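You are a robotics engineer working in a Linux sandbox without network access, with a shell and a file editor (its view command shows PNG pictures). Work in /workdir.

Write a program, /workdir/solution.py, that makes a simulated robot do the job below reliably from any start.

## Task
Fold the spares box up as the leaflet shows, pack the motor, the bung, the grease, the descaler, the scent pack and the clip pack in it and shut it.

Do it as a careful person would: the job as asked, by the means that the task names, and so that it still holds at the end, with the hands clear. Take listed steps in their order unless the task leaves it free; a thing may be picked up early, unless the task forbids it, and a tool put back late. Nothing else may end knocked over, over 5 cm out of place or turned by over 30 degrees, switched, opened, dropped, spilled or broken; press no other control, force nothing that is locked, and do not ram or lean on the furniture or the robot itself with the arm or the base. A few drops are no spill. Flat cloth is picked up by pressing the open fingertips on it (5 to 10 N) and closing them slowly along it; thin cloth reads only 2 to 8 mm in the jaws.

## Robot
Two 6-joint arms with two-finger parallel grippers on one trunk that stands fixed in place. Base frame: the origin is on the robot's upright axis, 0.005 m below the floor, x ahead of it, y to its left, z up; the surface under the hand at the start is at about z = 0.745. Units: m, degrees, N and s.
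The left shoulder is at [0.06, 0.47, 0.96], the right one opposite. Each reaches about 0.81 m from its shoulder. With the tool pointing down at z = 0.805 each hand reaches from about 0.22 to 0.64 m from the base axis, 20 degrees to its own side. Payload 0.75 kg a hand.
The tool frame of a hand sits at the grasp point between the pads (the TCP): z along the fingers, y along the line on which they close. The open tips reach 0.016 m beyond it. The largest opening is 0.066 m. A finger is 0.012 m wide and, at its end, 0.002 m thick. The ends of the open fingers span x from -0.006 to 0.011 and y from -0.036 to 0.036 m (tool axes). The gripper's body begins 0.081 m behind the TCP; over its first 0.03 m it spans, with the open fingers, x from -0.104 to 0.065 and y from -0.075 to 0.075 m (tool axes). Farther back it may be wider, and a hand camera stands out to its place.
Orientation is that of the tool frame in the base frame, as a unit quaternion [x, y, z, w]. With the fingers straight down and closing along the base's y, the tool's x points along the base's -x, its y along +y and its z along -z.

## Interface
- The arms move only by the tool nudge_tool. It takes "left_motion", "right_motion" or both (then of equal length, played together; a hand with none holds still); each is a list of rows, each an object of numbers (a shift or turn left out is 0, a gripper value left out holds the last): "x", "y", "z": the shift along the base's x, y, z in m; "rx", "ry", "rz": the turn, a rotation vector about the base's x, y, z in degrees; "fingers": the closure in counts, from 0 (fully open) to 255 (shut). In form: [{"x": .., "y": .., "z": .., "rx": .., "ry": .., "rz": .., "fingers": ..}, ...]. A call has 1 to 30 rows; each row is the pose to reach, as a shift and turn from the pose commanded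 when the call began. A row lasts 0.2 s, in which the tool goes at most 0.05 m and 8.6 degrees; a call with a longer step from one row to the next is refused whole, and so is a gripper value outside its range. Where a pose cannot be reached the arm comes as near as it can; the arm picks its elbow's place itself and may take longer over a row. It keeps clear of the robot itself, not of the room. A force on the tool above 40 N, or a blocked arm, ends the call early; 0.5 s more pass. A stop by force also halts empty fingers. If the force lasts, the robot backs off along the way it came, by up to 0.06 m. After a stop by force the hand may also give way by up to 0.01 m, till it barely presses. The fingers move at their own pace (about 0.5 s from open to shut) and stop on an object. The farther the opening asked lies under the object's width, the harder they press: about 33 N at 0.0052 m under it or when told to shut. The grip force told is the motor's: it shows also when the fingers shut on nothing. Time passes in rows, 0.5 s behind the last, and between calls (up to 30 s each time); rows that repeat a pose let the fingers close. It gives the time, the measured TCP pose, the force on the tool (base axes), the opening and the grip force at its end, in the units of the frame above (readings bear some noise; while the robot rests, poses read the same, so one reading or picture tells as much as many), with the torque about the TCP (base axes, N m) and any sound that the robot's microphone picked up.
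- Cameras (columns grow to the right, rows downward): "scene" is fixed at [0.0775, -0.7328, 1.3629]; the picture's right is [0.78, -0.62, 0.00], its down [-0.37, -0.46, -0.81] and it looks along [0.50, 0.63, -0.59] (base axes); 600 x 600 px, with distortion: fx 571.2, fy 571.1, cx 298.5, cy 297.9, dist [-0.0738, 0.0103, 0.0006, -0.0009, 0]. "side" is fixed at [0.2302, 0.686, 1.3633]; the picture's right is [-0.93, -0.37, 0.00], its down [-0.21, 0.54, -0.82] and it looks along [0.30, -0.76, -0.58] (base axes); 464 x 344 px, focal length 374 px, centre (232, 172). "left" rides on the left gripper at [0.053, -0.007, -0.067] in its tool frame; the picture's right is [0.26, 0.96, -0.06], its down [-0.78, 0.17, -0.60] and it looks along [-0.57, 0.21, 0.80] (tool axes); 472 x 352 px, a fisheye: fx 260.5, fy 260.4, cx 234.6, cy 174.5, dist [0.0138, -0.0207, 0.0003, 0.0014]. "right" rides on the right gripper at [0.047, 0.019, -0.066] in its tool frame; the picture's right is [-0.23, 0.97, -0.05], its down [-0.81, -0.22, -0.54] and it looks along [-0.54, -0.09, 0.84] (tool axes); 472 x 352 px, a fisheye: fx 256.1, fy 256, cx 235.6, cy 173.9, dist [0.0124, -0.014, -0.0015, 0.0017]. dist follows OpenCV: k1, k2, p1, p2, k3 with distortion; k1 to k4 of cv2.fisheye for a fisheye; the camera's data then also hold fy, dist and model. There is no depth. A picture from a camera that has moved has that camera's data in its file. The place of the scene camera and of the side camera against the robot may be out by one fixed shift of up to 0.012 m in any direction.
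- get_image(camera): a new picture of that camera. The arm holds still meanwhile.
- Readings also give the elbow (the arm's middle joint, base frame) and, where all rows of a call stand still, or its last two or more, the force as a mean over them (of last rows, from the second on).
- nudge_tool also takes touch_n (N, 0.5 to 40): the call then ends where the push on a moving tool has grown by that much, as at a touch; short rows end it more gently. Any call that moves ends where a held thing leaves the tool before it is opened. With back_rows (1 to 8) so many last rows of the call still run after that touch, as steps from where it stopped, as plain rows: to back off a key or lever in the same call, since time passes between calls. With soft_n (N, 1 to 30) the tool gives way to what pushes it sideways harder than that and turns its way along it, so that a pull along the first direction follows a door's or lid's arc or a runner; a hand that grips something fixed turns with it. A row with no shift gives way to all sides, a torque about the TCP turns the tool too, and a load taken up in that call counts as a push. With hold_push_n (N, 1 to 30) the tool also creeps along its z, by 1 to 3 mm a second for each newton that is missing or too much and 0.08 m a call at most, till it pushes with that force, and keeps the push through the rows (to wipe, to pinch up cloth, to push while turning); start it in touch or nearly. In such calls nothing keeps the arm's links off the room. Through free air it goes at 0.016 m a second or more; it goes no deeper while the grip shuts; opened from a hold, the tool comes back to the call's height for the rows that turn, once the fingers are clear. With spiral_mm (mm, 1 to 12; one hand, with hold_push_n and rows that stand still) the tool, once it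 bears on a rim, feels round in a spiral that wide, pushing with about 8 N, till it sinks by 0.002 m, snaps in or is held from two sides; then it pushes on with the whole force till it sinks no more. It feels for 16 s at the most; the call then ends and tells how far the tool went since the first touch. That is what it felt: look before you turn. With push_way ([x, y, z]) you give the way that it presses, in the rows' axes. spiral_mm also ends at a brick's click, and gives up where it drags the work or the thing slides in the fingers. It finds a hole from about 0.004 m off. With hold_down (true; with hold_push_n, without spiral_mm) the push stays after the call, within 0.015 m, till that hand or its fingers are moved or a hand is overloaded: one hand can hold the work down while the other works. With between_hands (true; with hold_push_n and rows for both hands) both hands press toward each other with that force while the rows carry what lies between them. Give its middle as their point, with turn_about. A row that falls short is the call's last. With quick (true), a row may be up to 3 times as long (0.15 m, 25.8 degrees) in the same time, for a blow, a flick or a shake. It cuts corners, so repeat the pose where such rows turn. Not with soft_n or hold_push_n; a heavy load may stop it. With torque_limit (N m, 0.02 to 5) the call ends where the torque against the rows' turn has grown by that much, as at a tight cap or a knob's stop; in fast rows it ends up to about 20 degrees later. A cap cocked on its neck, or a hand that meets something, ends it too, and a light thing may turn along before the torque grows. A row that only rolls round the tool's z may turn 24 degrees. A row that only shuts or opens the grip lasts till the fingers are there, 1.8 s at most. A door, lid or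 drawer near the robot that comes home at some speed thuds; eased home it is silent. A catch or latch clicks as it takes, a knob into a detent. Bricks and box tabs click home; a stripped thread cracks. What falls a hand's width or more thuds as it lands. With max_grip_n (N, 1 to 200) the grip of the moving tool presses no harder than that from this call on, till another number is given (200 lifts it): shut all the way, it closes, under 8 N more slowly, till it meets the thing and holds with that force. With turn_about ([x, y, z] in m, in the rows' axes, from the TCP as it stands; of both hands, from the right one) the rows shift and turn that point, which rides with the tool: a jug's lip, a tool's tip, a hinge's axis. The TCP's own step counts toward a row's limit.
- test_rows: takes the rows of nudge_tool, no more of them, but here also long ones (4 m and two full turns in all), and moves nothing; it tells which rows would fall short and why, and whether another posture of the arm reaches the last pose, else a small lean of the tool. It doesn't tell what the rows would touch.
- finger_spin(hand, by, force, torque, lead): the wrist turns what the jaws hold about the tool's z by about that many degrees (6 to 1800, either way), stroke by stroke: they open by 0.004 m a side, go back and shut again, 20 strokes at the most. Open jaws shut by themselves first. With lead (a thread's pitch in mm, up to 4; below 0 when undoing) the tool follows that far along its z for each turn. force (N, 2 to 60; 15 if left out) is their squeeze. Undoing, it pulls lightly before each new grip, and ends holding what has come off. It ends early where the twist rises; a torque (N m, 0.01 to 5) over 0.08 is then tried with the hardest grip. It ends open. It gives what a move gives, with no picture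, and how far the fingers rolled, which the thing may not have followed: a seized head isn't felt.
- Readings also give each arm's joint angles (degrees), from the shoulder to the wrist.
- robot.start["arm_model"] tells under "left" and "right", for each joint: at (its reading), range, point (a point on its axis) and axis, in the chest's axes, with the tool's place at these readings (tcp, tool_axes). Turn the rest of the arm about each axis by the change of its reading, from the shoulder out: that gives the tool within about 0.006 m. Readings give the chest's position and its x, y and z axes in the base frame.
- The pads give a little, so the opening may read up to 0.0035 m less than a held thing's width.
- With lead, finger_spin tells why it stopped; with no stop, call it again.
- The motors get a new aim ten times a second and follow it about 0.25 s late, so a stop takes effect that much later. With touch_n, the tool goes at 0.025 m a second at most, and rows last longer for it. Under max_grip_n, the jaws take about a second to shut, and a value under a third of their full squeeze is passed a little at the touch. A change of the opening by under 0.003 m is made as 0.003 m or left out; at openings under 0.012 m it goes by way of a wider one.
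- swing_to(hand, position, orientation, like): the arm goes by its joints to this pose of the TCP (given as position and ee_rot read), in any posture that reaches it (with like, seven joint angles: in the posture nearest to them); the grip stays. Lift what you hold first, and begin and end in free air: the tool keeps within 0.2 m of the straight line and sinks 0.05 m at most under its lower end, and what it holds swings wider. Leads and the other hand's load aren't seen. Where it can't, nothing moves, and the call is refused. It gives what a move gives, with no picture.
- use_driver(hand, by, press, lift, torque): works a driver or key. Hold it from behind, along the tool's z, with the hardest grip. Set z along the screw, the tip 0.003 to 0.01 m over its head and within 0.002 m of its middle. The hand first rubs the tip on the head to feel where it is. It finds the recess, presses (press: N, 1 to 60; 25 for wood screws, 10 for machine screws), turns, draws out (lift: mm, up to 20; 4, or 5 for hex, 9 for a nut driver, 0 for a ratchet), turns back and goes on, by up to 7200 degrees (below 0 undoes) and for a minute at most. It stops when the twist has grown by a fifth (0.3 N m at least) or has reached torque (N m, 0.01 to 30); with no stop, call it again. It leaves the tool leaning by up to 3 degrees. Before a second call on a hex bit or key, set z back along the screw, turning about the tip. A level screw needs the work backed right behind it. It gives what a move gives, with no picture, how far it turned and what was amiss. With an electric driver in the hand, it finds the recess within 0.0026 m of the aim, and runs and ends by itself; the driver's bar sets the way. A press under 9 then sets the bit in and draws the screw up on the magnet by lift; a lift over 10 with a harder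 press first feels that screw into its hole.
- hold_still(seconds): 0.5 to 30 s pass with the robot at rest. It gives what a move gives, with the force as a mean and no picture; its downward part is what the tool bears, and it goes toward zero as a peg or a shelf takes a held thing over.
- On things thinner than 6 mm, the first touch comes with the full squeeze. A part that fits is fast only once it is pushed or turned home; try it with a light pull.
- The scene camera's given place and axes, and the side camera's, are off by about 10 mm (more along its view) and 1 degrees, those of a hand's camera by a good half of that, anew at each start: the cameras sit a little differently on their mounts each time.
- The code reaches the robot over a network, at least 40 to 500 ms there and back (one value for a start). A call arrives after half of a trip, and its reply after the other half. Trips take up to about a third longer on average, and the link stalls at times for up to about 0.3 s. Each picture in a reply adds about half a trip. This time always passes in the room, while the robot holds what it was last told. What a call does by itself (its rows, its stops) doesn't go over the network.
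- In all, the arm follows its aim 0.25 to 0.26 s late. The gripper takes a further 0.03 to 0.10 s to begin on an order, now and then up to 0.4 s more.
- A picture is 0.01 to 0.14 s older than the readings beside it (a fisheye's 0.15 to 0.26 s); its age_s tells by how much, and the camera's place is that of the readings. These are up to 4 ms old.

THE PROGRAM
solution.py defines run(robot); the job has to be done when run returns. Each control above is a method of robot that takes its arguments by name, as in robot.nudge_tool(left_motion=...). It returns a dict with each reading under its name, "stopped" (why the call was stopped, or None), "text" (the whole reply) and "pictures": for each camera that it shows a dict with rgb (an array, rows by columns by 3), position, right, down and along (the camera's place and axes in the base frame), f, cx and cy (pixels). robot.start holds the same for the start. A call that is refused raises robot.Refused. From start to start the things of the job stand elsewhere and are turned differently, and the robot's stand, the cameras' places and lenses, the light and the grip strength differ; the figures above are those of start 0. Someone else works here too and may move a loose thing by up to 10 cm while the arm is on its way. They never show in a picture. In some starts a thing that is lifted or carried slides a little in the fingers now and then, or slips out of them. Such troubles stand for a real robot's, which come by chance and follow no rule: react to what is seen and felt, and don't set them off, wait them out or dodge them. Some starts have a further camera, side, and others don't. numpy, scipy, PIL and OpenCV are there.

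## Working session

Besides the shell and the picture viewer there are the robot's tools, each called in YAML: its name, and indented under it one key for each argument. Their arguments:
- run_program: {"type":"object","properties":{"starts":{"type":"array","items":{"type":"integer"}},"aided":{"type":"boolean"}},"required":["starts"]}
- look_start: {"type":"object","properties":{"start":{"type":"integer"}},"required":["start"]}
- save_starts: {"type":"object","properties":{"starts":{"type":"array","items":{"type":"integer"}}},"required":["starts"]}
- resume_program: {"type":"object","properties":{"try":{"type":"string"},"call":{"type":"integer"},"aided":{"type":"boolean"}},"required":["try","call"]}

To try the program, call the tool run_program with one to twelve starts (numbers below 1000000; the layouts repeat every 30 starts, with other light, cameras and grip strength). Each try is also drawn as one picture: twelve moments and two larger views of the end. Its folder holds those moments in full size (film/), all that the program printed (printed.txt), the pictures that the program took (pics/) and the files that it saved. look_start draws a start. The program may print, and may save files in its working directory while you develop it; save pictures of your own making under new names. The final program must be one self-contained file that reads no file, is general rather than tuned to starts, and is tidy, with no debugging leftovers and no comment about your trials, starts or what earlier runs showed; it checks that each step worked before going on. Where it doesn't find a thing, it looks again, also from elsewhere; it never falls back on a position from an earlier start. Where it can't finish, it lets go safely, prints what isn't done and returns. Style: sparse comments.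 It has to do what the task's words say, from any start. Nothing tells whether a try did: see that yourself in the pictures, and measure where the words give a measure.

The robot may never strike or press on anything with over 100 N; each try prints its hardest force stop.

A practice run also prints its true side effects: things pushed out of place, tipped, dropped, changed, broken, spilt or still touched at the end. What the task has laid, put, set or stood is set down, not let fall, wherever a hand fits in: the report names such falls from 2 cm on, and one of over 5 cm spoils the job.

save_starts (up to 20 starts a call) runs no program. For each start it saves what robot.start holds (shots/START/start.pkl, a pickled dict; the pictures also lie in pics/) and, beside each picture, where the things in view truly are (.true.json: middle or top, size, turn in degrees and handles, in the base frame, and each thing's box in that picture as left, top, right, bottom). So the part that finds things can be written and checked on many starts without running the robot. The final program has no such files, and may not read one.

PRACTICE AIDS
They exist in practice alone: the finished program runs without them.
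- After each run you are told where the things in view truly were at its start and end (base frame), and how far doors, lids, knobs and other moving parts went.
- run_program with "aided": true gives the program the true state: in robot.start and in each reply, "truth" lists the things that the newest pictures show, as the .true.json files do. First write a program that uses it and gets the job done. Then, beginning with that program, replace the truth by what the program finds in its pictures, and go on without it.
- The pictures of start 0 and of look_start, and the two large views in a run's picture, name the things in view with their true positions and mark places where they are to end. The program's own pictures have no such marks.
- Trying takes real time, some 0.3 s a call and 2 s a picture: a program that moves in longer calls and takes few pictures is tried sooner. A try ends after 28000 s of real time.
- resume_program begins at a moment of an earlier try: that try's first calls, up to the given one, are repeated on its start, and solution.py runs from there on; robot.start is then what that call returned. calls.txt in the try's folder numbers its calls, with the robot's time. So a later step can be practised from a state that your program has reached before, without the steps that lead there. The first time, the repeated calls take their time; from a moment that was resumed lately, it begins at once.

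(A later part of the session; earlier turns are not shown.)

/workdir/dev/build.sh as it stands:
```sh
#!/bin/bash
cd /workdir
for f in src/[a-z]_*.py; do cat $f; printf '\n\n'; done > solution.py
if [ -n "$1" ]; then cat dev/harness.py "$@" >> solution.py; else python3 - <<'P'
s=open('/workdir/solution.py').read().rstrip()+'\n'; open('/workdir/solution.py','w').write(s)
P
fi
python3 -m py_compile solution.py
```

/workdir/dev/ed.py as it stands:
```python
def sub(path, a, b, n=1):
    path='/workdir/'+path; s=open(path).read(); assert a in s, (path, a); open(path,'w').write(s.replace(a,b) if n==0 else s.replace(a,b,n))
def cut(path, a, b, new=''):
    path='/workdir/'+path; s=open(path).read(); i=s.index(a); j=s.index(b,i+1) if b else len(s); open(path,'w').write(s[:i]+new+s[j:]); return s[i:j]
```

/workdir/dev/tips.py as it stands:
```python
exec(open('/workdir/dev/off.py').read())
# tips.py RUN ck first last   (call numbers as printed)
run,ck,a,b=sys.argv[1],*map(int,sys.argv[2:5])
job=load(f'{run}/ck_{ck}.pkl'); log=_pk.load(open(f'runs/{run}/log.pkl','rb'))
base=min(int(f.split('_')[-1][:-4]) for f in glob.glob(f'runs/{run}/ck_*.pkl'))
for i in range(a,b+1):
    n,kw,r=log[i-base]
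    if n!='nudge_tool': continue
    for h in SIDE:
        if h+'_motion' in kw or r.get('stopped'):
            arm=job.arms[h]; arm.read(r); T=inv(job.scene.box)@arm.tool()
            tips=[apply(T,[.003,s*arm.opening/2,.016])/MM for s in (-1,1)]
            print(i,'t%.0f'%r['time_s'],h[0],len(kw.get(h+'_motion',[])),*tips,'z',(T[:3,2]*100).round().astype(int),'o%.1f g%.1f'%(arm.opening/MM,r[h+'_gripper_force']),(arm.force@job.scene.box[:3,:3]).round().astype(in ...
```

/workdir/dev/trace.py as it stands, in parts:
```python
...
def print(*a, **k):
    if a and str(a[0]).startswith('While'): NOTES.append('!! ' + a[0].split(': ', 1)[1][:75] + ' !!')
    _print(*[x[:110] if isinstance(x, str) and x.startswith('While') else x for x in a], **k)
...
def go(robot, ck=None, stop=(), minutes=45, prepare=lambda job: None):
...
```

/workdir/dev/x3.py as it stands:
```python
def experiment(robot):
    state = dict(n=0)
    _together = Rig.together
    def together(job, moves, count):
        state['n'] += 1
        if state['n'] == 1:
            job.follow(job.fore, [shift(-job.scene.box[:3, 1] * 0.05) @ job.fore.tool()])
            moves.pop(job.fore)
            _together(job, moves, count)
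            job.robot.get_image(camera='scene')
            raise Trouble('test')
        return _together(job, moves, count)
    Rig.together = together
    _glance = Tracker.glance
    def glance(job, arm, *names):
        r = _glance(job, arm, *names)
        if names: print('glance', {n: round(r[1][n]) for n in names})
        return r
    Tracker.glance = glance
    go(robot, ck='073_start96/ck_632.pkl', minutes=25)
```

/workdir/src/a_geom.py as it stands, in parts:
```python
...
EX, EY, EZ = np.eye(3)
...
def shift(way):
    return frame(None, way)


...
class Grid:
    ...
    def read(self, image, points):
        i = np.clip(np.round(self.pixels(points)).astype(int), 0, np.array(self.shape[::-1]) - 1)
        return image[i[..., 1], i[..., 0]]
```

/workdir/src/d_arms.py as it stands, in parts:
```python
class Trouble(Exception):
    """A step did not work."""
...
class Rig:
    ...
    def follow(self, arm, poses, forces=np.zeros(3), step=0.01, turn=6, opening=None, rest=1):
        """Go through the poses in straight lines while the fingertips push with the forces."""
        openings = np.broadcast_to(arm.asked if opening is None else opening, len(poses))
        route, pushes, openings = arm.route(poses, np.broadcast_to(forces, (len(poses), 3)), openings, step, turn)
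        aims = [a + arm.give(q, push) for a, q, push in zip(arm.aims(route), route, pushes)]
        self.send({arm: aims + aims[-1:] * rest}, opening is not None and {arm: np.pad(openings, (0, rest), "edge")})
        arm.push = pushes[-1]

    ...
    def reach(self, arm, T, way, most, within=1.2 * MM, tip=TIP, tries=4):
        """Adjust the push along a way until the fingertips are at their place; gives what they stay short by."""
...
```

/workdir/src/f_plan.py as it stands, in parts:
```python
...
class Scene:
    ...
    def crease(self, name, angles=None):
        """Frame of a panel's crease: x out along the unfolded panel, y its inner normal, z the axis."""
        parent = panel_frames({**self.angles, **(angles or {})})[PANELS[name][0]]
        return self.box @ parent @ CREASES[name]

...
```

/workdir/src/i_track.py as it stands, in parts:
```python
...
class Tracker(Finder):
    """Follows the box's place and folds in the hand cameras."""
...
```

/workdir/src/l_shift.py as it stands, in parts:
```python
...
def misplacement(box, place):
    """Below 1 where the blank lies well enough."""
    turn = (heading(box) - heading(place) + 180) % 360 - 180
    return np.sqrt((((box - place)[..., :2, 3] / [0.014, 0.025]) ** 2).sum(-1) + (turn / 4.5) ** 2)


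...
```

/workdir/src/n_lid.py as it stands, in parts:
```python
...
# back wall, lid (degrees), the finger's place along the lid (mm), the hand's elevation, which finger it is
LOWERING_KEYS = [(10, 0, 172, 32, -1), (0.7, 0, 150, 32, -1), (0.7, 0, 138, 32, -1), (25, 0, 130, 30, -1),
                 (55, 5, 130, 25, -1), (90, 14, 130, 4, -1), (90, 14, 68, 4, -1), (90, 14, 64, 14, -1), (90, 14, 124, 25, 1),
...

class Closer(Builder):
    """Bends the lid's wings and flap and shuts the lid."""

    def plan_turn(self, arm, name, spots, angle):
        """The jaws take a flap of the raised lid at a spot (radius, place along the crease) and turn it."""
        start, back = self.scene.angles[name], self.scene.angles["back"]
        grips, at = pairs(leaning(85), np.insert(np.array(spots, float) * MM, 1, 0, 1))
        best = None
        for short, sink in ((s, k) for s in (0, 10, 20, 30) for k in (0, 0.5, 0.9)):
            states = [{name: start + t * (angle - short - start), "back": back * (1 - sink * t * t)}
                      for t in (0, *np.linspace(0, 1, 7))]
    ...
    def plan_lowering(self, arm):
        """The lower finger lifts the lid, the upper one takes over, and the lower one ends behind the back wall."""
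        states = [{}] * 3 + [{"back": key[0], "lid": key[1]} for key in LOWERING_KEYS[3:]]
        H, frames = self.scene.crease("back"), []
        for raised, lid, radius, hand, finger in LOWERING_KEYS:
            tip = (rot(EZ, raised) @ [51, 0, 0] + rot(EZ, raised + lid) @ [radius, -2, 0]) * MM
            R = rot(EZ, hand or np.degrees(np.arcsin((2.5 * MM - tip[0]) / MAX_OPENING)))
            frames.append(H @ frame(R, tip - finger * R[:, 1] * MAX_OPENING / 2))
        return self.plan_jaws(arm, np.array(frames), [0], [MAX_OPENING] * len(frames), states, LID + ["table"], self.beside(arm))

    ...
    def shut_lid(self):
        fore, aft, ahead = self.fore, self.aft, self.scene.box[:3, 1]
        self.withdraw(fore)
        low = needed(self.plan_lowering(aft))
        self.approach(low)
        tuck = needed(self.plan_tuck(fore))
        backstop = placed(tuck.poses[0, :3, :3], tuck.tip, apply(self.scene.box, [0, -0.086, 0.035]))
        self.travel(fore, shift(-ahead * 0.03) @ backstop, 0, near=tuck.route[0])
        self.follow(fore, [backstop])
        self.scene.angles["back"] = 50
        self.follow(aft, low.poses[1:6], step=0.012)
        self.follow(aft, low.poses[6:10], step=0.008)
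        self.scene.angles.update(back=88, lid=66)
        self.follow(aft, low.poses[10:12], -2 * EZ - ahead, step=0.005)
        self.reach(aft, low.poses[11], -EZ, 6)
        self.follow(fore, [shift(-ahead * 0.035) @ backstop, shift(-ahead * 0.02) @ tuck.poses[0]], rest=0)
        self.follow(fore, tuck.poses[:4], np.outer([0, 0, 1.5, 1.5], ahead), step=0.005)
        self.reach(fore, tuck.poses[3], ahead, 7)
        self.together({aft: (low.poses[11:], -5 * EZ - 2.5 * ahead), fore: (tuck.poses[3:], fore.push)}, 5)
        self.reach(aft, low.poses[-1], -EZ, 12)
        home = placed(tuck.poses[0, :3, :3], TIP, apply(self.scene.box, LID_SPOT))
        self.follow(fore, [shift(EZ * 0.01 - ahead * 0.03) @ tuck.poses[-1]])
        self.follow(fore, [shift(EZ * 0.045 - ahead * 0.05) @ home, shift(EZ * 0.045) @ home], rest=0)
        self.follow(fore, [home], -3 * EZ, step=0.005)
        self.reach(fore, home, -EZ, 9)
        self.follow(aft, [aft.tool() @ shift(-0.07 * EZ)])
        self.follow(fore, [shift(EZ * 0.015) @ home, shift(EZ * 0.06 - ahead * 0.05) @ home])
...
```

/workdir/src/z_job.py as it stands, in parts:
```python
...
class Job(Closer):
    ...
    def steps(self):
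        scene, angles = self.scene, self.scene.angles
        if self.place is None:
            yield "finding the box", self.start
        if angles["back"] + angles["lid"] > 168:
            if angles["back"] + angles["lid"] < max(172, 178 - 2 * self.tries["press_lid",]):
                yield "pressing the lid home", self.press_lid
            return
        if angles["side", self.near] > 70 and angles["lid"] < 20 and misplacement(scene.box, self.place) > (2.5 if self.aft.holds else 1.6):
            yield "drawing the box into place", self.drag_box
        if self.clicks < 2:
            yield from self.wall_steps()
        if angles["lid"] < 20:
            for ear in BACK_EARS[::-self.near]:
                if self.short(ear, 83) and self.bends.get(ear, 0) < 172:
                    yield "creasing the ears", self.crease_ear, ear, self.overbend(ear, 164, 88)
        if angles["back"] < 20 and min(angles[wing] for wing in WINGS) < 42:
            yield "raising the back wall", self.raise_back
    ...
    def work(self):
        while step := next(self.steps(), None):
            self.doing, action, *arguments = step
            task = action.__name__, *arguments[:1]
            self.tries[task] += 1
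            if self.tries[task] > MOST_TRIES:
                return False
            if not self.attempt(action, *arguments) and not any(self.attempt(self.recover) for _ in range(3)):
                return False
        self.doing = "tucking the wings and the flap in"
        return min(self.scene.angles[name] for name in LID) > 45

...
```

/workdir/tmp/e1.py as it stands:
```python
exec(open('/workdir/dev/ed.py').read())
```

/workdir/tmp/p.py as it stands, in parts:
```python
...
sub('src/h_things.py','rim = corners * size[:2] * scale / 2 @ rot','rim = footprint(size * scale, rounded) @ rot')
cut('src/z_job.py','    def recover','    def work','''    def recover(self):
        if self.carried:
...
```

resume_program:
  try: "073_start96"
  call: 632

```text
start 96: the program ran to its end; ended at 1807 s after 9 calls; force stops 0; side effects: spares front is still touched; spares lid is still touched; spares flap is still touched; picture: runs/077_start96/film.png
truly, at the start (base frame, m): spares box middle [0.436, -0.074, 0.741], turned -16.0 degrees; motor middle [0.591, 0.278, 0.754], turned -99.0 degrees; spares box inside top [0.437, -0.072, 0.742], turned -16.0 degrees; bung middle [0.345, 0.268, 0.75], turned -150.0 degrees; grease middle [0.329, -0.358, 0.751], turned 41.0 degrees; descaler middle [0.372, 0.404, 0.751], turned -113.0 degrees; scent pack middle [0.627, -0.24, 0.752], turned 36.0 degrees; clip pack middle [0.424, -0.437, 0.748], turned -45.0 degrees; spares box inner wall middle [0.392, -0.233, 0.741], turned to -0.0 degrees (shut 90.0, open 0.0); spares box wall top middle [0.4, -0.205, 0.741], turned to -0.0 degrees (shut 90.0, open 0.0); spares box front wall middle [0.407, -0.177, 0.741], turned to -0.0 degrees (shut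 90.0, open 0.0); spares box left front ear middle [0.295, -0.146, 0.741], turned to -0.0 degrees (shut 90.0, open 0.0); spares box left back ear middle [0.352, 0.06, 0.741], turned to 0.0 degrees (shut 90.0, open 0.0); spares box left lid wing middle [0.391, 0.159, 0.741], turned to 0.0 degrees (shut 90.0, open 0.0); spares box right front ear middle [0.52, -0.209, 0.741], turned to -0.0 degrees (shut 90.0, open 0.0); spares box left side middle [0.323, -0.042, 0.741], turned to 0.0 degrees (shut 90.0, open 0.0)
truly, at the end (base frame, m): spares box middle [0.415, 0.003, 0.741], turned 2.0 degrees; motor middle [0.414, 0.048, 0.757], turned -162.0 degrees; spares box inside top [0.415, 0.005, 0.742], turned 2.0 degrees; bung middle [0.467, 0.041, 0.753], turned 25.0 degrees; grease middle [0.361, 0.034, 0.754], turned 179.0 degrees; descaler middle [0.416, -0.019, 0.754], turned -89.0 degrees; scent pack middle [0.471, -0.023, 0.755], turned 91.0 degrees; clip pack middle [0.365, -0.032, 0.751], turned -89.0 degrees; spares box lid flap middle [0.411, 0.131, 0.948], turned to 64.1 degrees (shut 90.0, open 0.0); spares box wall top middle [0.418, -0.075, 0.792], turned to 88.8 degrees (shut 90.0, open 0.0); spares box front wall middle [0.418, -0.078, 0.766], turned to 90.5 degrees (shut 90.0, open 0.0); spares box lid middle [0.411, 0.115, 0.862], turned to -24.0 degrees (shut 90.0, open 0.0); spares box right lid wing middle [0.499, 0.101, 0.873], turned to 90.8 degrees (shut 90.0, open 0.0); spares box left lid wing middle [0.325, 0.095, 0.873], turned to 89.8 degrees (shut 90.0, open 0.0); spares box right side middle [0.507, 0.006, 0.766], turned to 89.1 degrees (shut 90.0, open 0.0); spares box left side middle [0.323, 0.0, 0.766], turned to 89.1 degrees (shut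 90.0, open 0.0)
truly, parts that move: spares box inner wall turns from 90 (shut) to 0 (open) degrees: -0 at the start, -0 to 90.4 on the way, 90.4 at the end; spares box wall top turns from 90 (shut) to 0 (open) degrees: -0 at the start, -0 to 88.8 on the way, 88.8 at the end; spares box front wall turns from 90 (shut) to 0 (open) degrees: -0 at the start, -0 to 90.5 on the way, 90.5 at the end; spares box left front ear turns from 90 (shut) to 0 (open) degrees: -0 at the start, -0 to 90.8 on the way, 90.8 at the end; spares box left back ear turns from 90 (shut) to 0 (open) degrees: 0 at the start, 0 to 91.6 on the way, 91.6 at the end; spares box left lid wing turns from 90 (shut) to 0 (open) degrees: 0 at the start, 0 to 89.8 on the way, 89.8 at the end; spares box right front ear turns from 90 (shut) to 0 (open) degrees: -0 at the start, -0 to 90.8 on the way, 90.8 at the end; spares box left side turns from 90 (shut) to 0 (open) degrees: 0 at the start, 0 to 89.1 on the way, 89.1 at the end
[0.417, 0.1428, 0.9374] [-6.9, 9.2, 3.3] [1.1, -0.02, 0.07]
#632 shut_lid  L-0.4 [408 9 3] front=90 rim=90 inner=91 back=50 flap=68 S-=90 FE-=89 BE-=93 W-=91 S+=90 FE+=89 BE+=94 W+=90
end call 638 sim 1799.6
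real time 22
```

```bash
cd /workdir && python3 - <<'P'
import cv2,numpy as np
ims=[]
for r in ('076','077'):
    a=[cv2.imread(f'runs/{r}_start96/v_{c}.png') for c in ('scene','left','right')]
    a[0]=cv2.resize(a[0][130:330,180:448],(472,352)); ims.append(np.hstack(a))
cv2.imwrite('tmp/a.png',np.vstack(ims))
P
```

```text
(no output)
```

View /workdir/tmp/a.png

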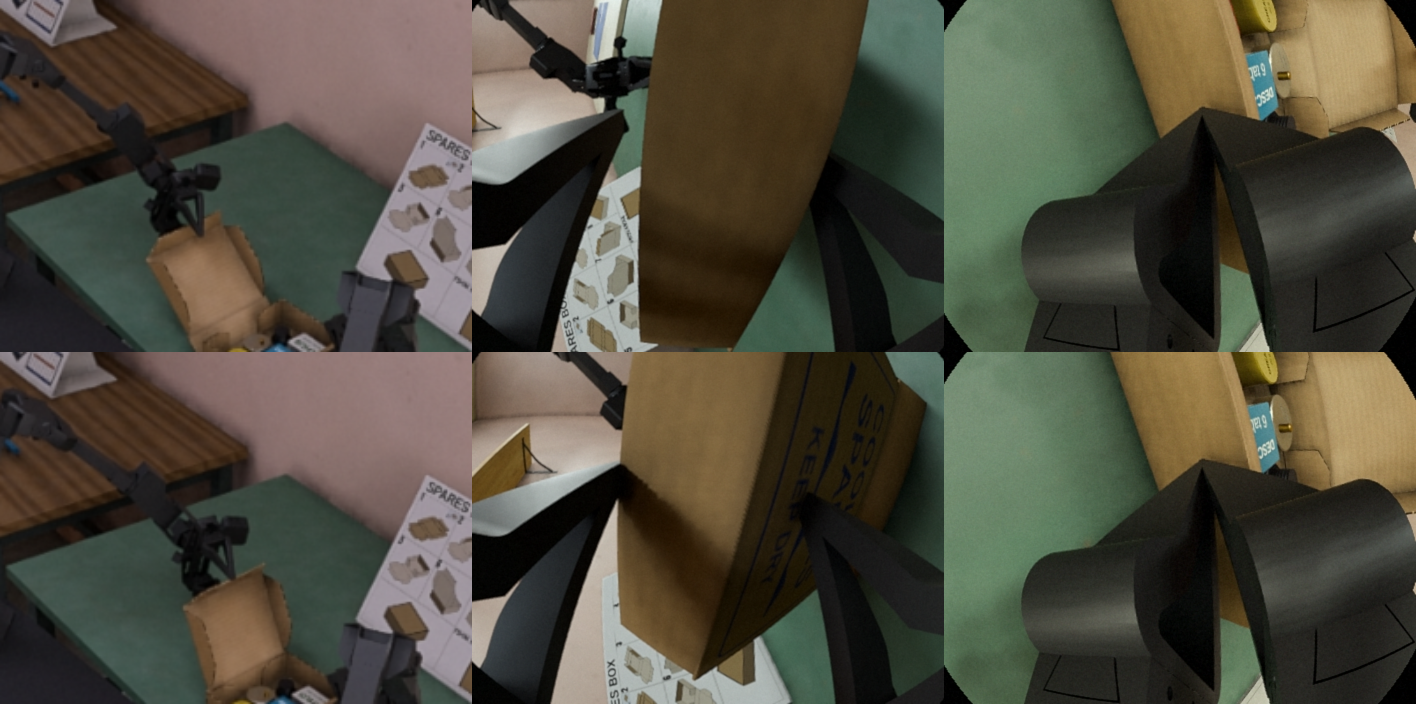

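```bash
cd /workdir && cat src/c_box.py; python3 dev/tips.py 074_start96 743 748 752 | cut -c1-120;  python3 dev/tips.py 074_start96 683 688 700 | cut -c1-120
```

```text
# Box frame: origin in the middle of the bottom panel, y toward the lid, z up; lengths in mm.
HALF_CARD = 1.6
MASS_CENTRE = np.array([0, 62, 0]) * MM


def _mirrored(half):
    return half + [(-x, y) for x, y in reversed(half)]


def _panels():
    """name: (parent, point on the crease, axis of folding, outline in the flat blank)."""
    panels = {
        "bottom": (None, (0, 0), EX, _mirrored([(91.6, -81.6), (91.6, 81.6)])),
        "front": ("bottom", (0, -81.6), -EX, _mirrored([(93.2, -132.6), (93.2, -81.6)])),
        "rim": ("front", (0, -132.6), -EX, _mirrored([(89.3, -139.2), (89.3, -132.6)])),
        "inner": ("rim", (0, -139.2), -EX,
                  _mirrored([(33, -188.3), (35, -191.4), (66, -191.4), (68, -188.3), (86.6, -188.3), (89.3, -139.2)])),
        "back": ("bottom", (0, 81.6), EX, _mirrored([(91.6, 81.6), (91.6, 132.6)])),
        "lid": ("back", (0, 132.6), EX, _mirrored([(87, 132.6), (87, 285.3)])),
        "flap": ("lid", (0, 285.3), EX, _mirrored([(82, 285.3), (70, 328.8)])),
    }
    for s in (-1, 1):
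        def sided(points):
            return [(s * x, y) for x, y in points][::s]
        panels["side", s] = ("bottom", (s * 91.6, 0), -s * EY, sided([(91.6, -78), (143, -78), (143, 78), (91.6, 78)]))
        panels["front ear", s] = (("side", s), (0, -78), -EX,
                                  sided([(95, -137.5), (131.2, -137.5), (141.2, -118), (141.2, -78), (95, -78)]))
        panels["back ear", s] = (("side", s), (0, 78), EX,
                                 sided([(95, 78), (141.2, 78), (141.2, 116.5), (131, 135.8), (95, 135.8)]))
        panels["wing", s] = ("lid", (s * 87, 0), -s * EY,
                             sided([(87, 137.4), (101.5, 142.7), (113.5, 155.3), (123, 170.8), (130, 187.3),
                                    (130, 262.3), (87, 279.7)]))
    return {name: (parent, np.append(pivot, 0) * MM, axis, np.array(outline, float) * MM)
            for name, (parent, pivot, axis, outline) in panels.items()}


PANELS = _panels()
SLABS = {name: (np.append(outline.min(0), -HALF_CARD * MM), np.append(outline.max(0), HALF_CARD * MM))
         for name, (_, _, _, outline) in PANELS.items()}
CREASES = {name: frame(np.column_stack([np.cross(EZ, axis), EZ, axis]), pivot)
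           for name, (_, pivot, axis, _) in PANELS.items()}


def panel_frames(angles):
    frames = {None: np.eye(4)}
    for name, (parent, pivot, axis, _) in PANELS.items():
        frames[name] = frames[parent] @ hinge(pivot, axis, angles.get(name, 0))
    return frames


def posed(box, angles):
    return box @ np.array(list(panel_frames(angles).values())[1:])


def within(outline, points):
    x, y = points[..., 0, None], points[..., 1, None]
    a, b = outline, np.roll(outline, -1, 0)
    crossing = (a[:, 1] > y) != (b[:, 1] > y)
    at = a[:, 0] + (y - a[:, 1]) * (b[:, 0] - a[:, 0]) / (b[:, 1] - a[:, 1] + 1e-12)
    return (crossing & (x < at)).sum(-1) % 2 == 1


def _cut_edges(step=5 * MM):
    """name: points along the panel's cut edges, with their outward normals."""
    edges = {}
    for name, (_, _, _, outline) in PANELS.items():
        points, normals = [], []
        for a, b in zip(outline, np.roll(outline, -1, 0)):
            count = int(np.linalg.norm(b - a) / step)
            normal = unit([b[1] - a[1], a[0] - b[0]])
            for i in range(count):
                p = a + (b - a) * (i + 0.5) / count
                if not any(within(other[3], p + normal * 0.3 * MM) for other in PANELS.values()):
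                    points.append([*p, 0])
                    normals.append([*normal, 0])
        edges[name] = np.reshape(points, (-1, 3)), np.reshape(normals, (-1, 3))
    return edges


CUT_EDGES = _cut_edges()


def _blank_outline():
    points = np.vstack([e[0] for e in CUT_EDGES.values()])
    normals = np.vstack([e[1] for e in CUT_EDGES.values()])
    free = ~np.any([within(p[3], points + normals * 6 * MM) for p in PANELS.values()], 0)
    return points[free] + EZ * HALF_CARD * MM, normals[free]


OUTLINE = _blank_outline()
748 t2210 r 5 [ -4.7 -86.7  34.7] [ -4.7 -86.7  34.7] z [-17  78 -61] o0.0 g22.0 [-6 -3  3] 
749 t2216 l 30 [ -5.5  69.  236.3] [ -5.2  78.6 171.2] z [-18 -97 -14] o65.8 g0.2 [-5  3  3] 
750 t2218 l 3 [ -5.7  48.6 243.4] [ -5.   53.4 177.8] z [-18 -98  -8] o65.8 g0.1 [-7  5  2] 
751 t2223 l 22 [ 10.3  74.8 114.9] [  9.7 117.5  64.6] z [-14 -75 -64] o66.0 g0.4 [-4 10 14] 
752 t2226 l 13 [ 37.2  57.3 114.6] [ 35.9 102.9  67.2] z [ -9 -72 -69] o65.8 g0.1 [ 2 -1  1] stopped in row 13 (left han
752 t2226 r 0 [   9.8 -106.7   29.7] [   9.8 -106.7   29.7] z [-15  77 -62] o0.0 g22.2 [ 2 -1  0] stopped in row 13 (lef
688 t2011 r 5 [ -2.8 -86.6  35.1] [ -2.8 -86.6  35.1] z [-17  78 -61] o0.0 g21.8 [-7 -4  4] 
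689 t2018 l 30 [ -5.8  67.5 238.1] [ -5.8  77.2 173. ] z [-18 -97 -14] o65.8 g0.0 [-5  4  2] 
690 t2019 l 3 [ -5.6  47.  244.3] [ -5.4  51.6 178.6] z [-18 -98  -7] o65.8 g0.0 [-5  4  3] 
691 t2025 l 22 [ -2.3  69.  105.2] [ -2.1 112.4  55.6] z [-17 -74 -65] o66.0 g1.3 [-6  6  5] 
692 t2028 l 11 [ 24.   45.9 103.4] [22.9 92.9 57.1] z [-13 -70 -71] o66.0 g0.6 [-9 24 26] 
693 t2029 l 3 [ 22.8  38.7 102.1] [21.6 85.8 55.9] z [-12 -70 -71] o66.0 g0.7 [-3 12 24] 
694 t2032 r 12 [  -3.4 -111.5  115.3] [  -3.4 -111.5  115.3] z [-17  78 -61] o0.0 g21.7 [-1  0 -4] 
695 t2036 r 15 [ -8.5 -58.9  90.3] [ -8.5 -58.9  90.3] z [-18  77 -61] o0.0 g22.4 [-6 -5  4] 
696 t2037 r 3 [ -7.4 -58.3  89.8] [ -7.4 -58.3  89.8] z [-18  78 -60] o0.0 g21.7 [-7 -3  1] 
697 t2039 r 3 [ -2.4 -64.2  88.8] [ -2.4 -64.2  88.8] z [-17  78 -61] o0.0 g21.7 [-3 -1  2] 
698 t2042 l 10 [15.  23.2 89.2] [14.1 76.6 50.4] z [-13 -58 -80] o66.0 g0.4 [-2  9 20] 
698 t2042 r 10 [ -0.6 -73.2  56.4] [ -0.6 -73.2  56.4] z [-16  78 -61] o0.0 g21.9 [3 2 1] 
699 t2043 l 3 [14.8 20.8 87.3] [13.3 74.4 48.8] z [-12 -58 -80] o66.0 g0.8 [ 1  4 19] 
700 t2044 l 3 [13.4 19.6 84.2] [12.2 73.3 45.8] z [-12 -58 -81] o66.0 g0.6 [ 6  0 18] 
```

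```bash
cd /workdir && python3 - <<'P'
exec(open('/workdir/dev/ed.py').read())
cut('src/n_lid.py','LOWERING_KEYS = [','\n\nclass Closer','''LIFTING_KEYS = [(10, 0, 172, 32, -1), (0.7, 0, 150, 32, -1), (0.7, 0, 138, 32, -1), (25, 0, 136, 30, -1), (55, 5, 139, 25, -1),
                (90, 14, 137, 4, -1), (90, 14, 68, 4, -1), (90, 14, 64, 14, -1), (90, 14, 124, 25, 1)]
LOWERING_KEYS = [(90, 0, 50, 28, 1), (90, 32, 58, 0, 1), (90, 66, 52, 0, 1), (90, 73, 53, 0, 1), (90, 81, 54, 0, 1)]
''')
sub('src/n_lid.py','''        states = [{}] * 3 + [{"back": key[0], "lid": key[1]} for key in LOWERING_KEYS[3:]]
        H, frames = self.scene.crease("back"), []
        for raised, lid, radius, hand, finger in LOWERING_KEYS:
''','''        back, bent = self.scene.angles["back"], self.scene.angles["lid"]
        pushing = [(raised, bent, 124, 25, 1) for raised in np.linspace(min(back - 12, 100 - bent), 104 - bent, 4)]
        keys = (pushing if back + bent > 45 else LIFTING_KEYS) + LOWERING_KEYS
        states = [{"back": key[0], "lid": key[1]} if key[0] + key[1] > max(back + bent, 10) else {} for key in keys]
        H, frames = self.scene.crease("back"), []
        for raised, lid, radius, hand, finger in keys:
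''')
cut('src/n_lid.py','        self.scene.angles["back"] = 50','        self.follow(fore, [shift(-ahead * 0.035)','''        self.scene.angles.update(back=70, lid=30)
        self.follow(aft, low.poses[1:-4])
        self.follow(aft, low.poses[-4:-2], [-2 * ahead, -2 * EZ - ahead], step=0.005)
        if self.reach(aft, low.poses[-3], -EZ, 6) > 0.012:
            raise Trouble("the lid does not go down")
''')
sub('src/n_lid.py','low.poses[11:]','low.poses[-3:]')
sub('src/z_job.py','''        if angles["side", self.near] > 70 and angles["lid"] < 20 and misplacement(scene.box, self.place) > (2.5 if self.aft.holds else 1.6):
''','''        astray = misplacement(scene.box, self.place) > (2.5 if self.aft.holds else 1.6)
        if astray and angles["side", self.near] > 70 and angles["back"] + angles["lid"] < 110:
''')
P
tail -32 src/n_lid.py; dev/build.sh dev/trace.py dev/x3.py;  OMP_NUM_THREADS=1 V=1 timeout 500 python3 dev/dry.py 4 7 | grep -i "shut\|==" | cut -c1-200
```

```text
        if abs(seen["back"] + seen["lid"] - angles["back"] - angles["lid"]) > 20:
            angles.update(back=seen["back"], lid=seen["lid"])

    def shut_lid(self):
        fore, aft, ahead = self.fore, self.aft, self.scene.box[:3, 1]
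        self.withdraw(fore)
        low = needed(self.plan_lowering(aft))
        self.approach(low)
        tuck = needed(self.plan_tuck(fore))
        backstop = placed(tuck.poses[0, :3, :3], tuck.tip, apply(self.scene.box, [0, -0.086, 0.035]))
        self.travel(fore, shift(-ahead * 0.03) @ backstop, 0, near=tuck.route[0])
        self.follow(fore, [backstop])
        self.scene.angles.update(back=70, lid=30)
        self.follow(aft, low.poses[1:-4])
        self.follow(aft, low.poses[-4:-2], [-2 * ahead, -2 * EZ - ahead], step=0.005)
        if self.reach(aft, low.poses[-3], -EZ, 6) > 0.012:
            raise Trouble("the lid does not go down")
        self.follow(fore, [shift(-ahead * 0.035) @ backstop, shift(-ahead * 0.02) @ tuck.poses[0]], rest=0)
        self.follow(fore, tuck.poses[:4], np.outer([0, 0, 1.5, 1.5], ahead), step=0.005)
        self.reach(fore, tuck.poses[3], ahead, 7)
        self.together({aft: (low.poses[-3:], -5 * EZ - 2.5 * ahead), fore: (tuck.poses[3:], fore.push)}, 5)
        self.reach(aft, low.poses[-1], -EZ, 12)
        home = placed(tuck.poses[0, :3, :3], TIP, apply(self.scene.box, LID_SPOT))
        self.follow(fore, [shift(EZ * 0.01 - ahead * 0.03) @ tuck.poses[-1]])
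        self.follow(fore, [shift(EZ * 0.045 - ahead * 0.05) @ home, shift(EZ * 0.045) @ home], rest=0)
        self.follow(fore, [home], -3 * EZ, step=0.005)
        self.reach(fore, home, -EZ, 9)
        self.follow(aft, [aft.tool() @ shift(-0.07 * EZ)])
        self.follow(fore, [shift(EZ * 0.015) @ home, shift(EZ * 0.06 - ahead * 0.05) @ home])
        self.scene.angles.update(back=88, lid=90, flap=89)
        self.watch_lid()
        self.inspect(fore, *LID)
== 4 x400/400 miss 6: set_asidegrease L-0.0 (-56,0,0) 0.3s
shut_lid L-0.4 (-108,34,-105) 0.3s
== 7 x400/400 miss 7: set_asidemotor R-0.0 (165,0,0) 0.3s
shut_lid R-0.4 (-72,34,105) 0.4s
```

resume_program:
  try: "073_start96"
  call: 632

```text
start 96: the program ran to its end; ended at 1992 s after 58 calls; force stops 0; side effects: none; picture: runs/078_start96/film.png
truly, at the start (base frame, m): spares box middle [0.436, -0.074, 0.741], turned -16.0 degrees; motor middle [0.591, 0.278, 0.754], turned -99.0 degrees; spares box inside top [0.437, -0.072, 0.742], turned -16.0 degrees; bung middle [0.345, 0.268, 0.75], turned -150.0 degrees; grease middle [0.329, -0.358, 0.751], turned 41.0 degrees; descaler middle [0.372, 0.404, 0.751], turned -113.0 degrees; scent pack middle [0.627, -0.24, 0.752], turned 36.0 degrees; clip pack middle [0.424, -0.437, 0.748], turned -45.0 degrees; spares box inner wall middle [0.392, -0.233, 0.741], turned to -0.0 degrees (shut 90.0, open 0.0); spares box wall top middle [0.4, -0.205, 0.741], turned to -0.0 degrees (shut 90.0, open 0.0); spares box front wall middle [0.407, -0.177, 0.741], turned to -0.0 degrees (shut 90.0, open 0.0); spares box left front ear middle [0.295, -0.146, 0.741], turned to -0.0 degrees (shut 90.0, open 0.0); spares box left back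 ear middle [0.352, 0.06, 0.741], turned to 0.0 degrees (shut 90.0, open 0.0); spares box left lid wing middle [0.391, 0.159, 0.741], turned to 0.0 degrees (shut 90.0, open 0.0); spares box right front ear middle [0.52, -0.209, 0.741], turned to -0.0 degrees (shut 90.0, open 0.0); spares box left side middle [0.323, -0.042, 0.741], turned to 0.0 degrees (shut 90.0, open 0.0)
truly, at the end (base frame, m): spares box middle [0.411, -0.003, 0.741], turned 3.0 degrees; motor middle [0.409, 0.044, 0.757], turned -161.0 degrees; grease middle [0.356, 0.029, 0.754], turned 180.0 degrees; descaler middle [0.412, -0.023, 0.754], turned -88.0 degrees; scent pack middle [0.467, -0.026, 0.755], turned 92.0 degrees; clip pack middle [0.362, -0.037, 0.751], turned -88.0 degrees; spares box wall top middle [0.415, -0.082, 0.792], turned to 88.8 degrees (shut 90.0, open 0.0); spares box back wall middle [0.407, 0.079, 0.766], turned to 87.5 degrees (shut 90.0, open 0.0); spares box front wall middle [0.415, -0.085, 0.766], turned to 89.4 degrees (shut 90.0, open 0.0); spares box lid flap middle [0.415, -0.073, 0.772], turned to 87.5 degrees (shut 90.0, open 0.0); spares box lid middle [0.411, 0.004, 0.792], turned to 92.1 degrees (shut 90.0, open 0.0); spares box left lid wing middle [0.324, -0.004, 0.773], turned to 89.8 degrees (shut 90.0, open 0.0); spares box left side middle [0.32, -0.008, 0.766], turned to 89.5 degrees (shut 90.0, open 0.0); spares box right lid wing middle [0.498, 0.005, 0.773], turned to 90.8 degrees (shut 90.0, open 0.0); spares box right side middle [0.503, 0.002, 0.766], turned to 89.5 degrees (shut 90.0, open 0.0)
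truly, parts that move: spares box inner wall turns from 90 (shut) to 0 (open) degrees: -0 at the start, -0 to 90.4 on the way, 90.4 at the end; spares box wall top turns from 90 (shut) to 0 (open) degrees: -0 at the start, -0 to 88.8 on the way, 88.8 at the end; spares box front wall turns from 90 (shut) to 0 (open) degrees: -0 at the start, -0 to 89.5 on the way, 89.4 at the end; spares box left front ear turns from 90 (shut) to 0 (open) degrees: -0 at the start, -0 to 89.6 on the way, 89.6 at the end; spares box left back ear turns from 90 (shut) to 0 (open) degrees: 0 at the start, 0 to 91.6 on the way, 89.6 at the end; spares box left lid wing turns from 90 (shut) to 0 (open) degrees: 0 at the start, 0 to 89.8 on the way, 89.8 at the end; spares box right front ear turns from 90 (shut) to 0 (open) degrees: -0 at the start, -0 to 89.6 on the way, 89.6 at the end; spares box left side turns from 90 (shut) to 0 (open) degrees: 0 at the start, 0 to 89.5 on the way, 89.5 at the end
While shutting the lid: test
#632 shut_lid  L-0.4 !! test !! [408 9 3] front=90 rim=90 inner=91 back=70 lid=30 flap=68 S-=90 FE-=89 BE-=93 W-=91 S+=90 FE+=89 BE+=94 W+=90
glance {'back': 51, 'lid': 47}
#646 recover  [408 3 3] back=51 lid=46 flap=60 BE-=90 BE+=90
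glance {'back': 86, 'lid': 95}
#656 shut_lid  L-0.3 [408 0 3] front=86 back=91 lid=89 flap=56 W-=76 W+=66
DONE
end call 690 sim 1992.2
real time 236
```

```bash
cd /workdir && sed -i 's/for name in LID) > 45/for name in LID) > 30/' src/z_job.py && python3 dev/tips.py 078_start96 632 638 646 | cut -c1-120;  python3 dev/tips.py 078_start96 656 660 676 | cut -c1-120; cat > dev/x3.py <<'P'
def experiment(robot):
    state = dict(n=0)
    _tuck = Closer.plan_tuck
    def plan_tuck(job, arm):
        s = _tuck(job, arm); state['n'] += 1
        if state['n'] == 1:
            s.poses[1:] = s.poses[0] = shift(-job.scene.box[:3, 1] * 0.02) @ s.poses[0]
        return s
    Closer.plan_tuck = plan_tuck
    _glance = Tracker.glance
    def glance(job, arm, *names):
        r = _glance(job, arm, *names)
        if names: print('glance', {n: round(r[1][n]) for n in names})
        return r
    Tracker.glance = glance
    go(robot, ck='073_start96/ck_632.pkl', minutes=14)
P
dev/build.sh dev/trace.py dev/x3.py
```

```text
638 t1806 l 30 [ -3.7 113.5 230.3] [ -3.3 132.6 167.3] z [-17 -94 -29] o65.8 g0.5 [-5  4  1] 
639 t1813 l 28 [-4.5 85.5 98.8] [ -4.3 116.   40.5] z [-17 -87 -46] o65.8 g0.2 [ 2 -1  2] 
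640 t1816 l 13 [-3.5 33.3 75.1] [-3.4 82.  30.6] z [-17 -66 -73] o66.0 g0.6 [-5  6  5] 
641 t1819 r 12 [  -3.3 -111.3  113.6] [  -3.3 -111.3  113.6] z [-17  78 -61] o0.0 g21.2 [-1 -1 -3] 
642 t1823 r 15 [ -3.8 -64.7  88.5] [ -3.8 -64.7  88.5] z [-17  78 -60] o0.0 g20.8 [-8 -8  3] 
643 t1825 r 3 [ -4.  -64.1  88.7] [ -4.  -64.1  88.7] z [-17  78 -60] o0.0 g21.4 [-7 -8  3] 
644 t1826 r 6 [  -3.5 -113.5   87.9] [  -3.5 -113.5   87.9] z [-17  78 -60] o0.0 g20.9 [ 8  4 -4] 
645 t1829 l 10 [-6.6 26.  59.5] [-6.6 81.  23.4] z [-17 -54 -82] o65.8 g0.3 [-5  8  5] 
660 t1902 r 18 [  -4.1 -116.4   34.6] [  -4.1 -116.4   34.6] z [-17  78 -61] o0.0 g21.6 [-6 -3  3] 
661 t1904 r 4 [ -4.2 -86.2  34.8] [ -4.2 -86.2  34.8] z [-17  78 -60] o0.0 g21.6 [-7 -4  3] 
662 t1908 l 14 [-5.2 84.5 99.4] [ -4.9 114.9  41. ] z [-17 -87 -46] o65.8 g0.1 [-5  4  4] 
663 t1911 l 13 [-5.1 33.5 72.9] [-5.1 82.5 28.7] z [-17 -66 -73] o66.0 g0.7 [-6  6  4] 
664 t1912 l 3 [-5.  33.3 73. ] [-4.9 82.2 29. ] z [-17 -66 -73] o65.8 g0.3 [-8  7  3] 
665 t1914 l 3 [-5.  33.4 73.1] [-5.  82.4 29.1] z [-17 -66 -73] o65.8 g0.1 [-5  6  2] 
666 t1915 l 3 [-5.  32.8 73.7] [-4.6 81.8 29.4] z [-17 -66 -73] o66.0 g0.3 [-2  3  1] 
667 t1919 r 13 [  -3.4 -110.9  117.4] [  -3.4 -110.9  117.4] z [-17  78 -60] o0.0 g21.3 [-1  0 -4] 
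668 t1922 r 14 [ -3.  -64.8  88.8] [ -3.  -64.8  88.8] z [-17  77 -61] o0.0 g21.3 [-7 -7  3] 
669 t1924 r 3 [ -3.6 -64.2  88. ] [ -3.6 -64.2  88. ] z [-17  78 -61] o0.0 g21.4 [-7 -7  2] 
670 t1926 l 10 [-5.3 26.9 60.7] [-5.6 82.  24.7] z [-17 -54 -82] o65.8 g0.0 [-5  9  7] 
670 t1926 r 10 [ -5.5 -69.9  55.9] [ -5.5 -69.9  55.9] z [-17  77 -61] o0.0 g21.2 [ 2 -2  2] 
671 t1928 l 3 [-5.1 26.3 60.6] [-5.4 81.6 24.9] z [-17 -54 -83] o65.8 g0.1 [-6  9  6] 
672 t1929 l 3 [-5.6 25.6 61. ] [-5.5 81.  25.1] z [-17 -54 -83] o66.0 g1.1 [-1  5  4] 
673 t1930 l 3 [-5.8 25.5 61.1] [-5.3 80.8 25.1] z [-17 -54 -83] o66.0 g0.6 [-1  6  4] 
674 t1932 r 5 [ -5.2 -98.5  68.7] [ -5.2 -98.5  68.7] z [-17  78 -60] o0.0 g22.2 [ 8  4 -6] 
675 t1935 r 9 [ -0.  -54.5  97.4] [ -0.  -54.5  97.4] z [-17  78 -61] o0.0 g21.4 [-8 -4  2] 
676 t1938 r 10 [  0.3 -55.   49.2] [  0.3 -55.   49.2] z [-17  77 -61] o0.0 g21.4 [-8 -4  6] 
```

resume_program:
  try: "073_start96"
  call: 632

```text
start 96: the program ran to its end; ended at 2164 s after 56 calls; force stops 0; side effects: spares lid is still touched; picture: runs/079_start96/film.png
truly, at the start (base frame, m): spares box middle [0.436, -0.074, 0.741], turned -16.0 degrees; motor middle [0.591, 0.278, 0.754], turned -99.0 degrees; spares box inside top [0.437, -0.072, 0.742], turned -16.0 degrees; bung middle [0.345, 0.268, 0.75], turned -150.0 degrees; grease middle [0.329, -0.358, 0.751], turned 41.0 degrees; descaler middle [0.372, 0.404, 0.751], turned -113.0 degrees; scent pack middle [0.627, -0.24, 0.752], turned 36.0 degrees; clip pack middle [0.424, -0.437, 0.748], turned -45.0 degrees; spares box inner wall middle [0.392, -0.233, 0.741], turned to -0.0 degrees (shut 90.0, open 0.0); spares box wall top middle [0.4, -0.205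, 0.741], turned to -0.0 degrees (shut 90.0, open 0.0); spares box front wall middle [0.407, -0.177, 0.741], turned to -0.0 degrees (shut 90.0, open 0.0); spares box left front ear middle [0.295, -0.146, 0.741], turned to -0.0 degrees (shut 90.0, open 0.0); spares box left back ear middle [0.352, 0.06, 0.741], turned to 0.0 degrees (shut 90.0, open 0.0); spares box left lid wing middle [0.391, 0.159, 0.741], turned to 0.0 degrees (shut 90.0, open 0.0); spares box right front ear middle [0.52, -0.209, 0.741], turned to -0.0 degrees (shut 90.0, open 0.0); spares box left side middle [0.323, -0.042, 0.741], turned to 0.0 degrees (shut 90.0, open 0.0)
truly, at the end (base frame, m): spares box middle [0.449, -0.263, 0.813], turned 77.0 degrees; motor middle [0.432, -0.298, 0.812], turned -34.0 degrees; spares box inside top [0.448, -0.264, 0.815], turned 77.0 degrees; grease middle [0.448, -0.328, 0.783], turned -113.0 degrees; descaler middle [0.49, -0.271, 0.814], turned -2.0 degrees; scent pack middle [0.5, -0.238, 0.836], turned 178.0 degrees; clip pack middle [0.49, -0.301, 0.787], turned -2.0 degrees; spares box lid middle [0.372, -0.326, 0.934], turned to 46.9 degrees (shut 90.0, open 0.0); spares box lid flap middle [0.41, -0.381, 1.003], turned to 20.6 degrees (shut 90.0, open 0.0); spares box right lid wing middle [0.408, -0.256, 0.977], turned to 88.8 degrees (shut 90.0, open 0.0); spares box left lid wing middle [0.374, -0.398, 0.881], turned to 88.5 degrees (shut 90.0, open 0.0); spares box back wall middle [0.359, -0.271, 0.856], turned to 49.8 degrees (shut 90.0, open 0.0); spares box right back ear middle [0.393, -0.223, 0.89], turned to 91.6 degrees (shut 90.0, open 0.0); spares box left back ear middle [0.368, -0.327, 0.821], turned to 92.0 degrees (shut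 90.0, open 0.0); spares box right side middle [0.472, -0.203, 0.884], turned to 89.1 degrees (shut 90.0, open 0.0); spares box left side middle [0.437, -0.353, 0.783], turned to 89.1 degrees (shut 90.0, open 0.0)
truly, parts that move: spares box inner wall turns from 90 (shut) to 0 (open) degrees: -0 at the start, -0 to 90.4 on the way, 90.4 at the end; spares box wall top turns from 90 (shut) to 0 (open) degrees: -0 at the start, -0 to 88.8 on the way, 88 at the end; spares box front wall turns from 90 (shut) to 0 (open) degrees: -0 at the start, -0 to 89.5 on the way, 89.4 at the end; spares box left front ear turns from 90 (shut) to 0 (open) degrees: -0 at the start, -0 to 89.6 on the way, 89.6 at the end; spares box left back ear turns from 90 (shut) to 0 (open) degrees: 0 at the start, 0 to 95.7 on the way, 92 at the end; spares box left lid wing turns from 90 (shut) to 0 (open) degrees: 0 at the start, 0 to 89.8 on the way, 88.5 at the end; spares box right front ear turns from 90 (shut) to 0 (open) degrees: -0 at the start, -0 to 89.6 on the way, 89.6 at the end; spares box left side turns from 90 (shut) to 0 (open) degrees: 0 at the start, 0 to 89.1 on the way, 89.1 at the end
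glance {'back': 60, 'lid': 89}
While shutting the lid: the box was not made out
#632 shut_lid  L-0.4 f0.85 f0.04 f0.30 f0.29 !! the box was not made out !! [408 9 3] front=90 rim=90 inner=91 back=60 lid=89 flap=89 S-=90 FE-=89 BE-=93 W-=91 S+=90 FE+=89 BE+=94 W+=90
glance {'back': 60, 'lid': 89}
While shutting the lid: the box was not made out
#666 recover  f0.63 f0.38 f0.35 f0.25 !! the box was not made out !! [408 9 3]
glance {'back': 60, 'lid': 89}
While shutting the lid: the box was not made out
#673 recover  f0.53 f0.47 f0.33 f0.33 !! the box was not made out !! [408 9 3]
glance {'back': 60, 'lid': 89}
While shutting the lid: the box was not made out
#680 recover  f0.55 f0.68 f0.40 f0.25 !! the box was not made out !! [408 9 3]
NOT DONE
end call 688 sim 2164.2
real time 844
```

```bash
cd /workdir && ls && ls src dev && wc -l src/* && cat dev/build.sh && cat dev/x.py && cat dev/x3.py
```

```text
__pycache__
dev
pics
runs
shots
solution.py
src
src_old1
src_old2
src_old3
src_old4
src_old5
src_old6
start0
tmp
dev:
aid.py
build.sh
close.py
dry.py
ed.py
fail.py
film.py
fit.py
fit0.py
forces.py
harness.py
lagan.py
lead.py
lf.py
lg.py
lid.py
mont.py
off.py
old
pk.py
pk2.py
reach.py
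rect.py
roll.py
shorts.py
sm.py
st.py
sv.py
sv2.py
tdata.py
th.py
tips.py
told.py
tools.py
top.py
top2.py
top3.py
tr.py
trace.py
trs.py
tv.py
util.py
vw.py
why.py
x.py
x2.py
x3.py
x4.py

src:
a_geom.py
b_kin.py
c_box.py
d_arms.py
e_blank.py
f_plan.py
g_survey.py
h_things.py
i_track.py
j_strokes.py
k_pack.py
l_shift.py
m_walls.py
n_lid.py
z_job.py
   180 src/a_geom.py
    75 src/b_kin.py
    90 src/c_box.py
   261 src/d_arms.py
   125 src/e_blank.py
   243 src/f_plan.py
   212 src/g_survey.py
   152 src/h_things.py
   216 src/i_track.py
   320 src/j_strokes.py
   151 src/k_pack.py
   121 src/l_shift.py
   297 src/m_walls.py
   142 src/n_lid.py
   138 src/z_job.py
  2723 total
#!/bin/bash
cd /workdir
for f in src/[a-z]_*.py; do cat $f; printf '\n\n'; done > solution.py
if [ -n "$1" ]; then cat dev/harness.py "$@" >> solution.py; else python3 - <<'P'
s=open('/workdir/solution.py').read().rstrip()+'\n'; open('/workdir/solution.py','w').write(s)
P
fi
python3 -m py_compile solution.py
def experiment(robot):
    go(robot, minutes=80)
def experiment(robot):
    state = dict(n=0)
    _tuck = Closer.plan_tuck
    def plan_tuck(job, arm):
        s = _tuck(job, arm); state['n'] += 1
        if state['n'] == 1:
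            s.poses[1:] = s.poses[0] = shift(-job.scene.box[:3, 1] * 0.02) @ s.poses[0]
        return s
    Closer.plan_tuck = plan_tuck
    _glance = Tracker.glance
    def glance(job, arm, *names):
        r = _glance(job, arm, *names)
        if names: print('glance', {n: round(r[1][n]) for n in names})
        return r
    Tracker.glance = glance
    go(robot, ck='073_start96/ck_632.pkl', minutes=14)
```

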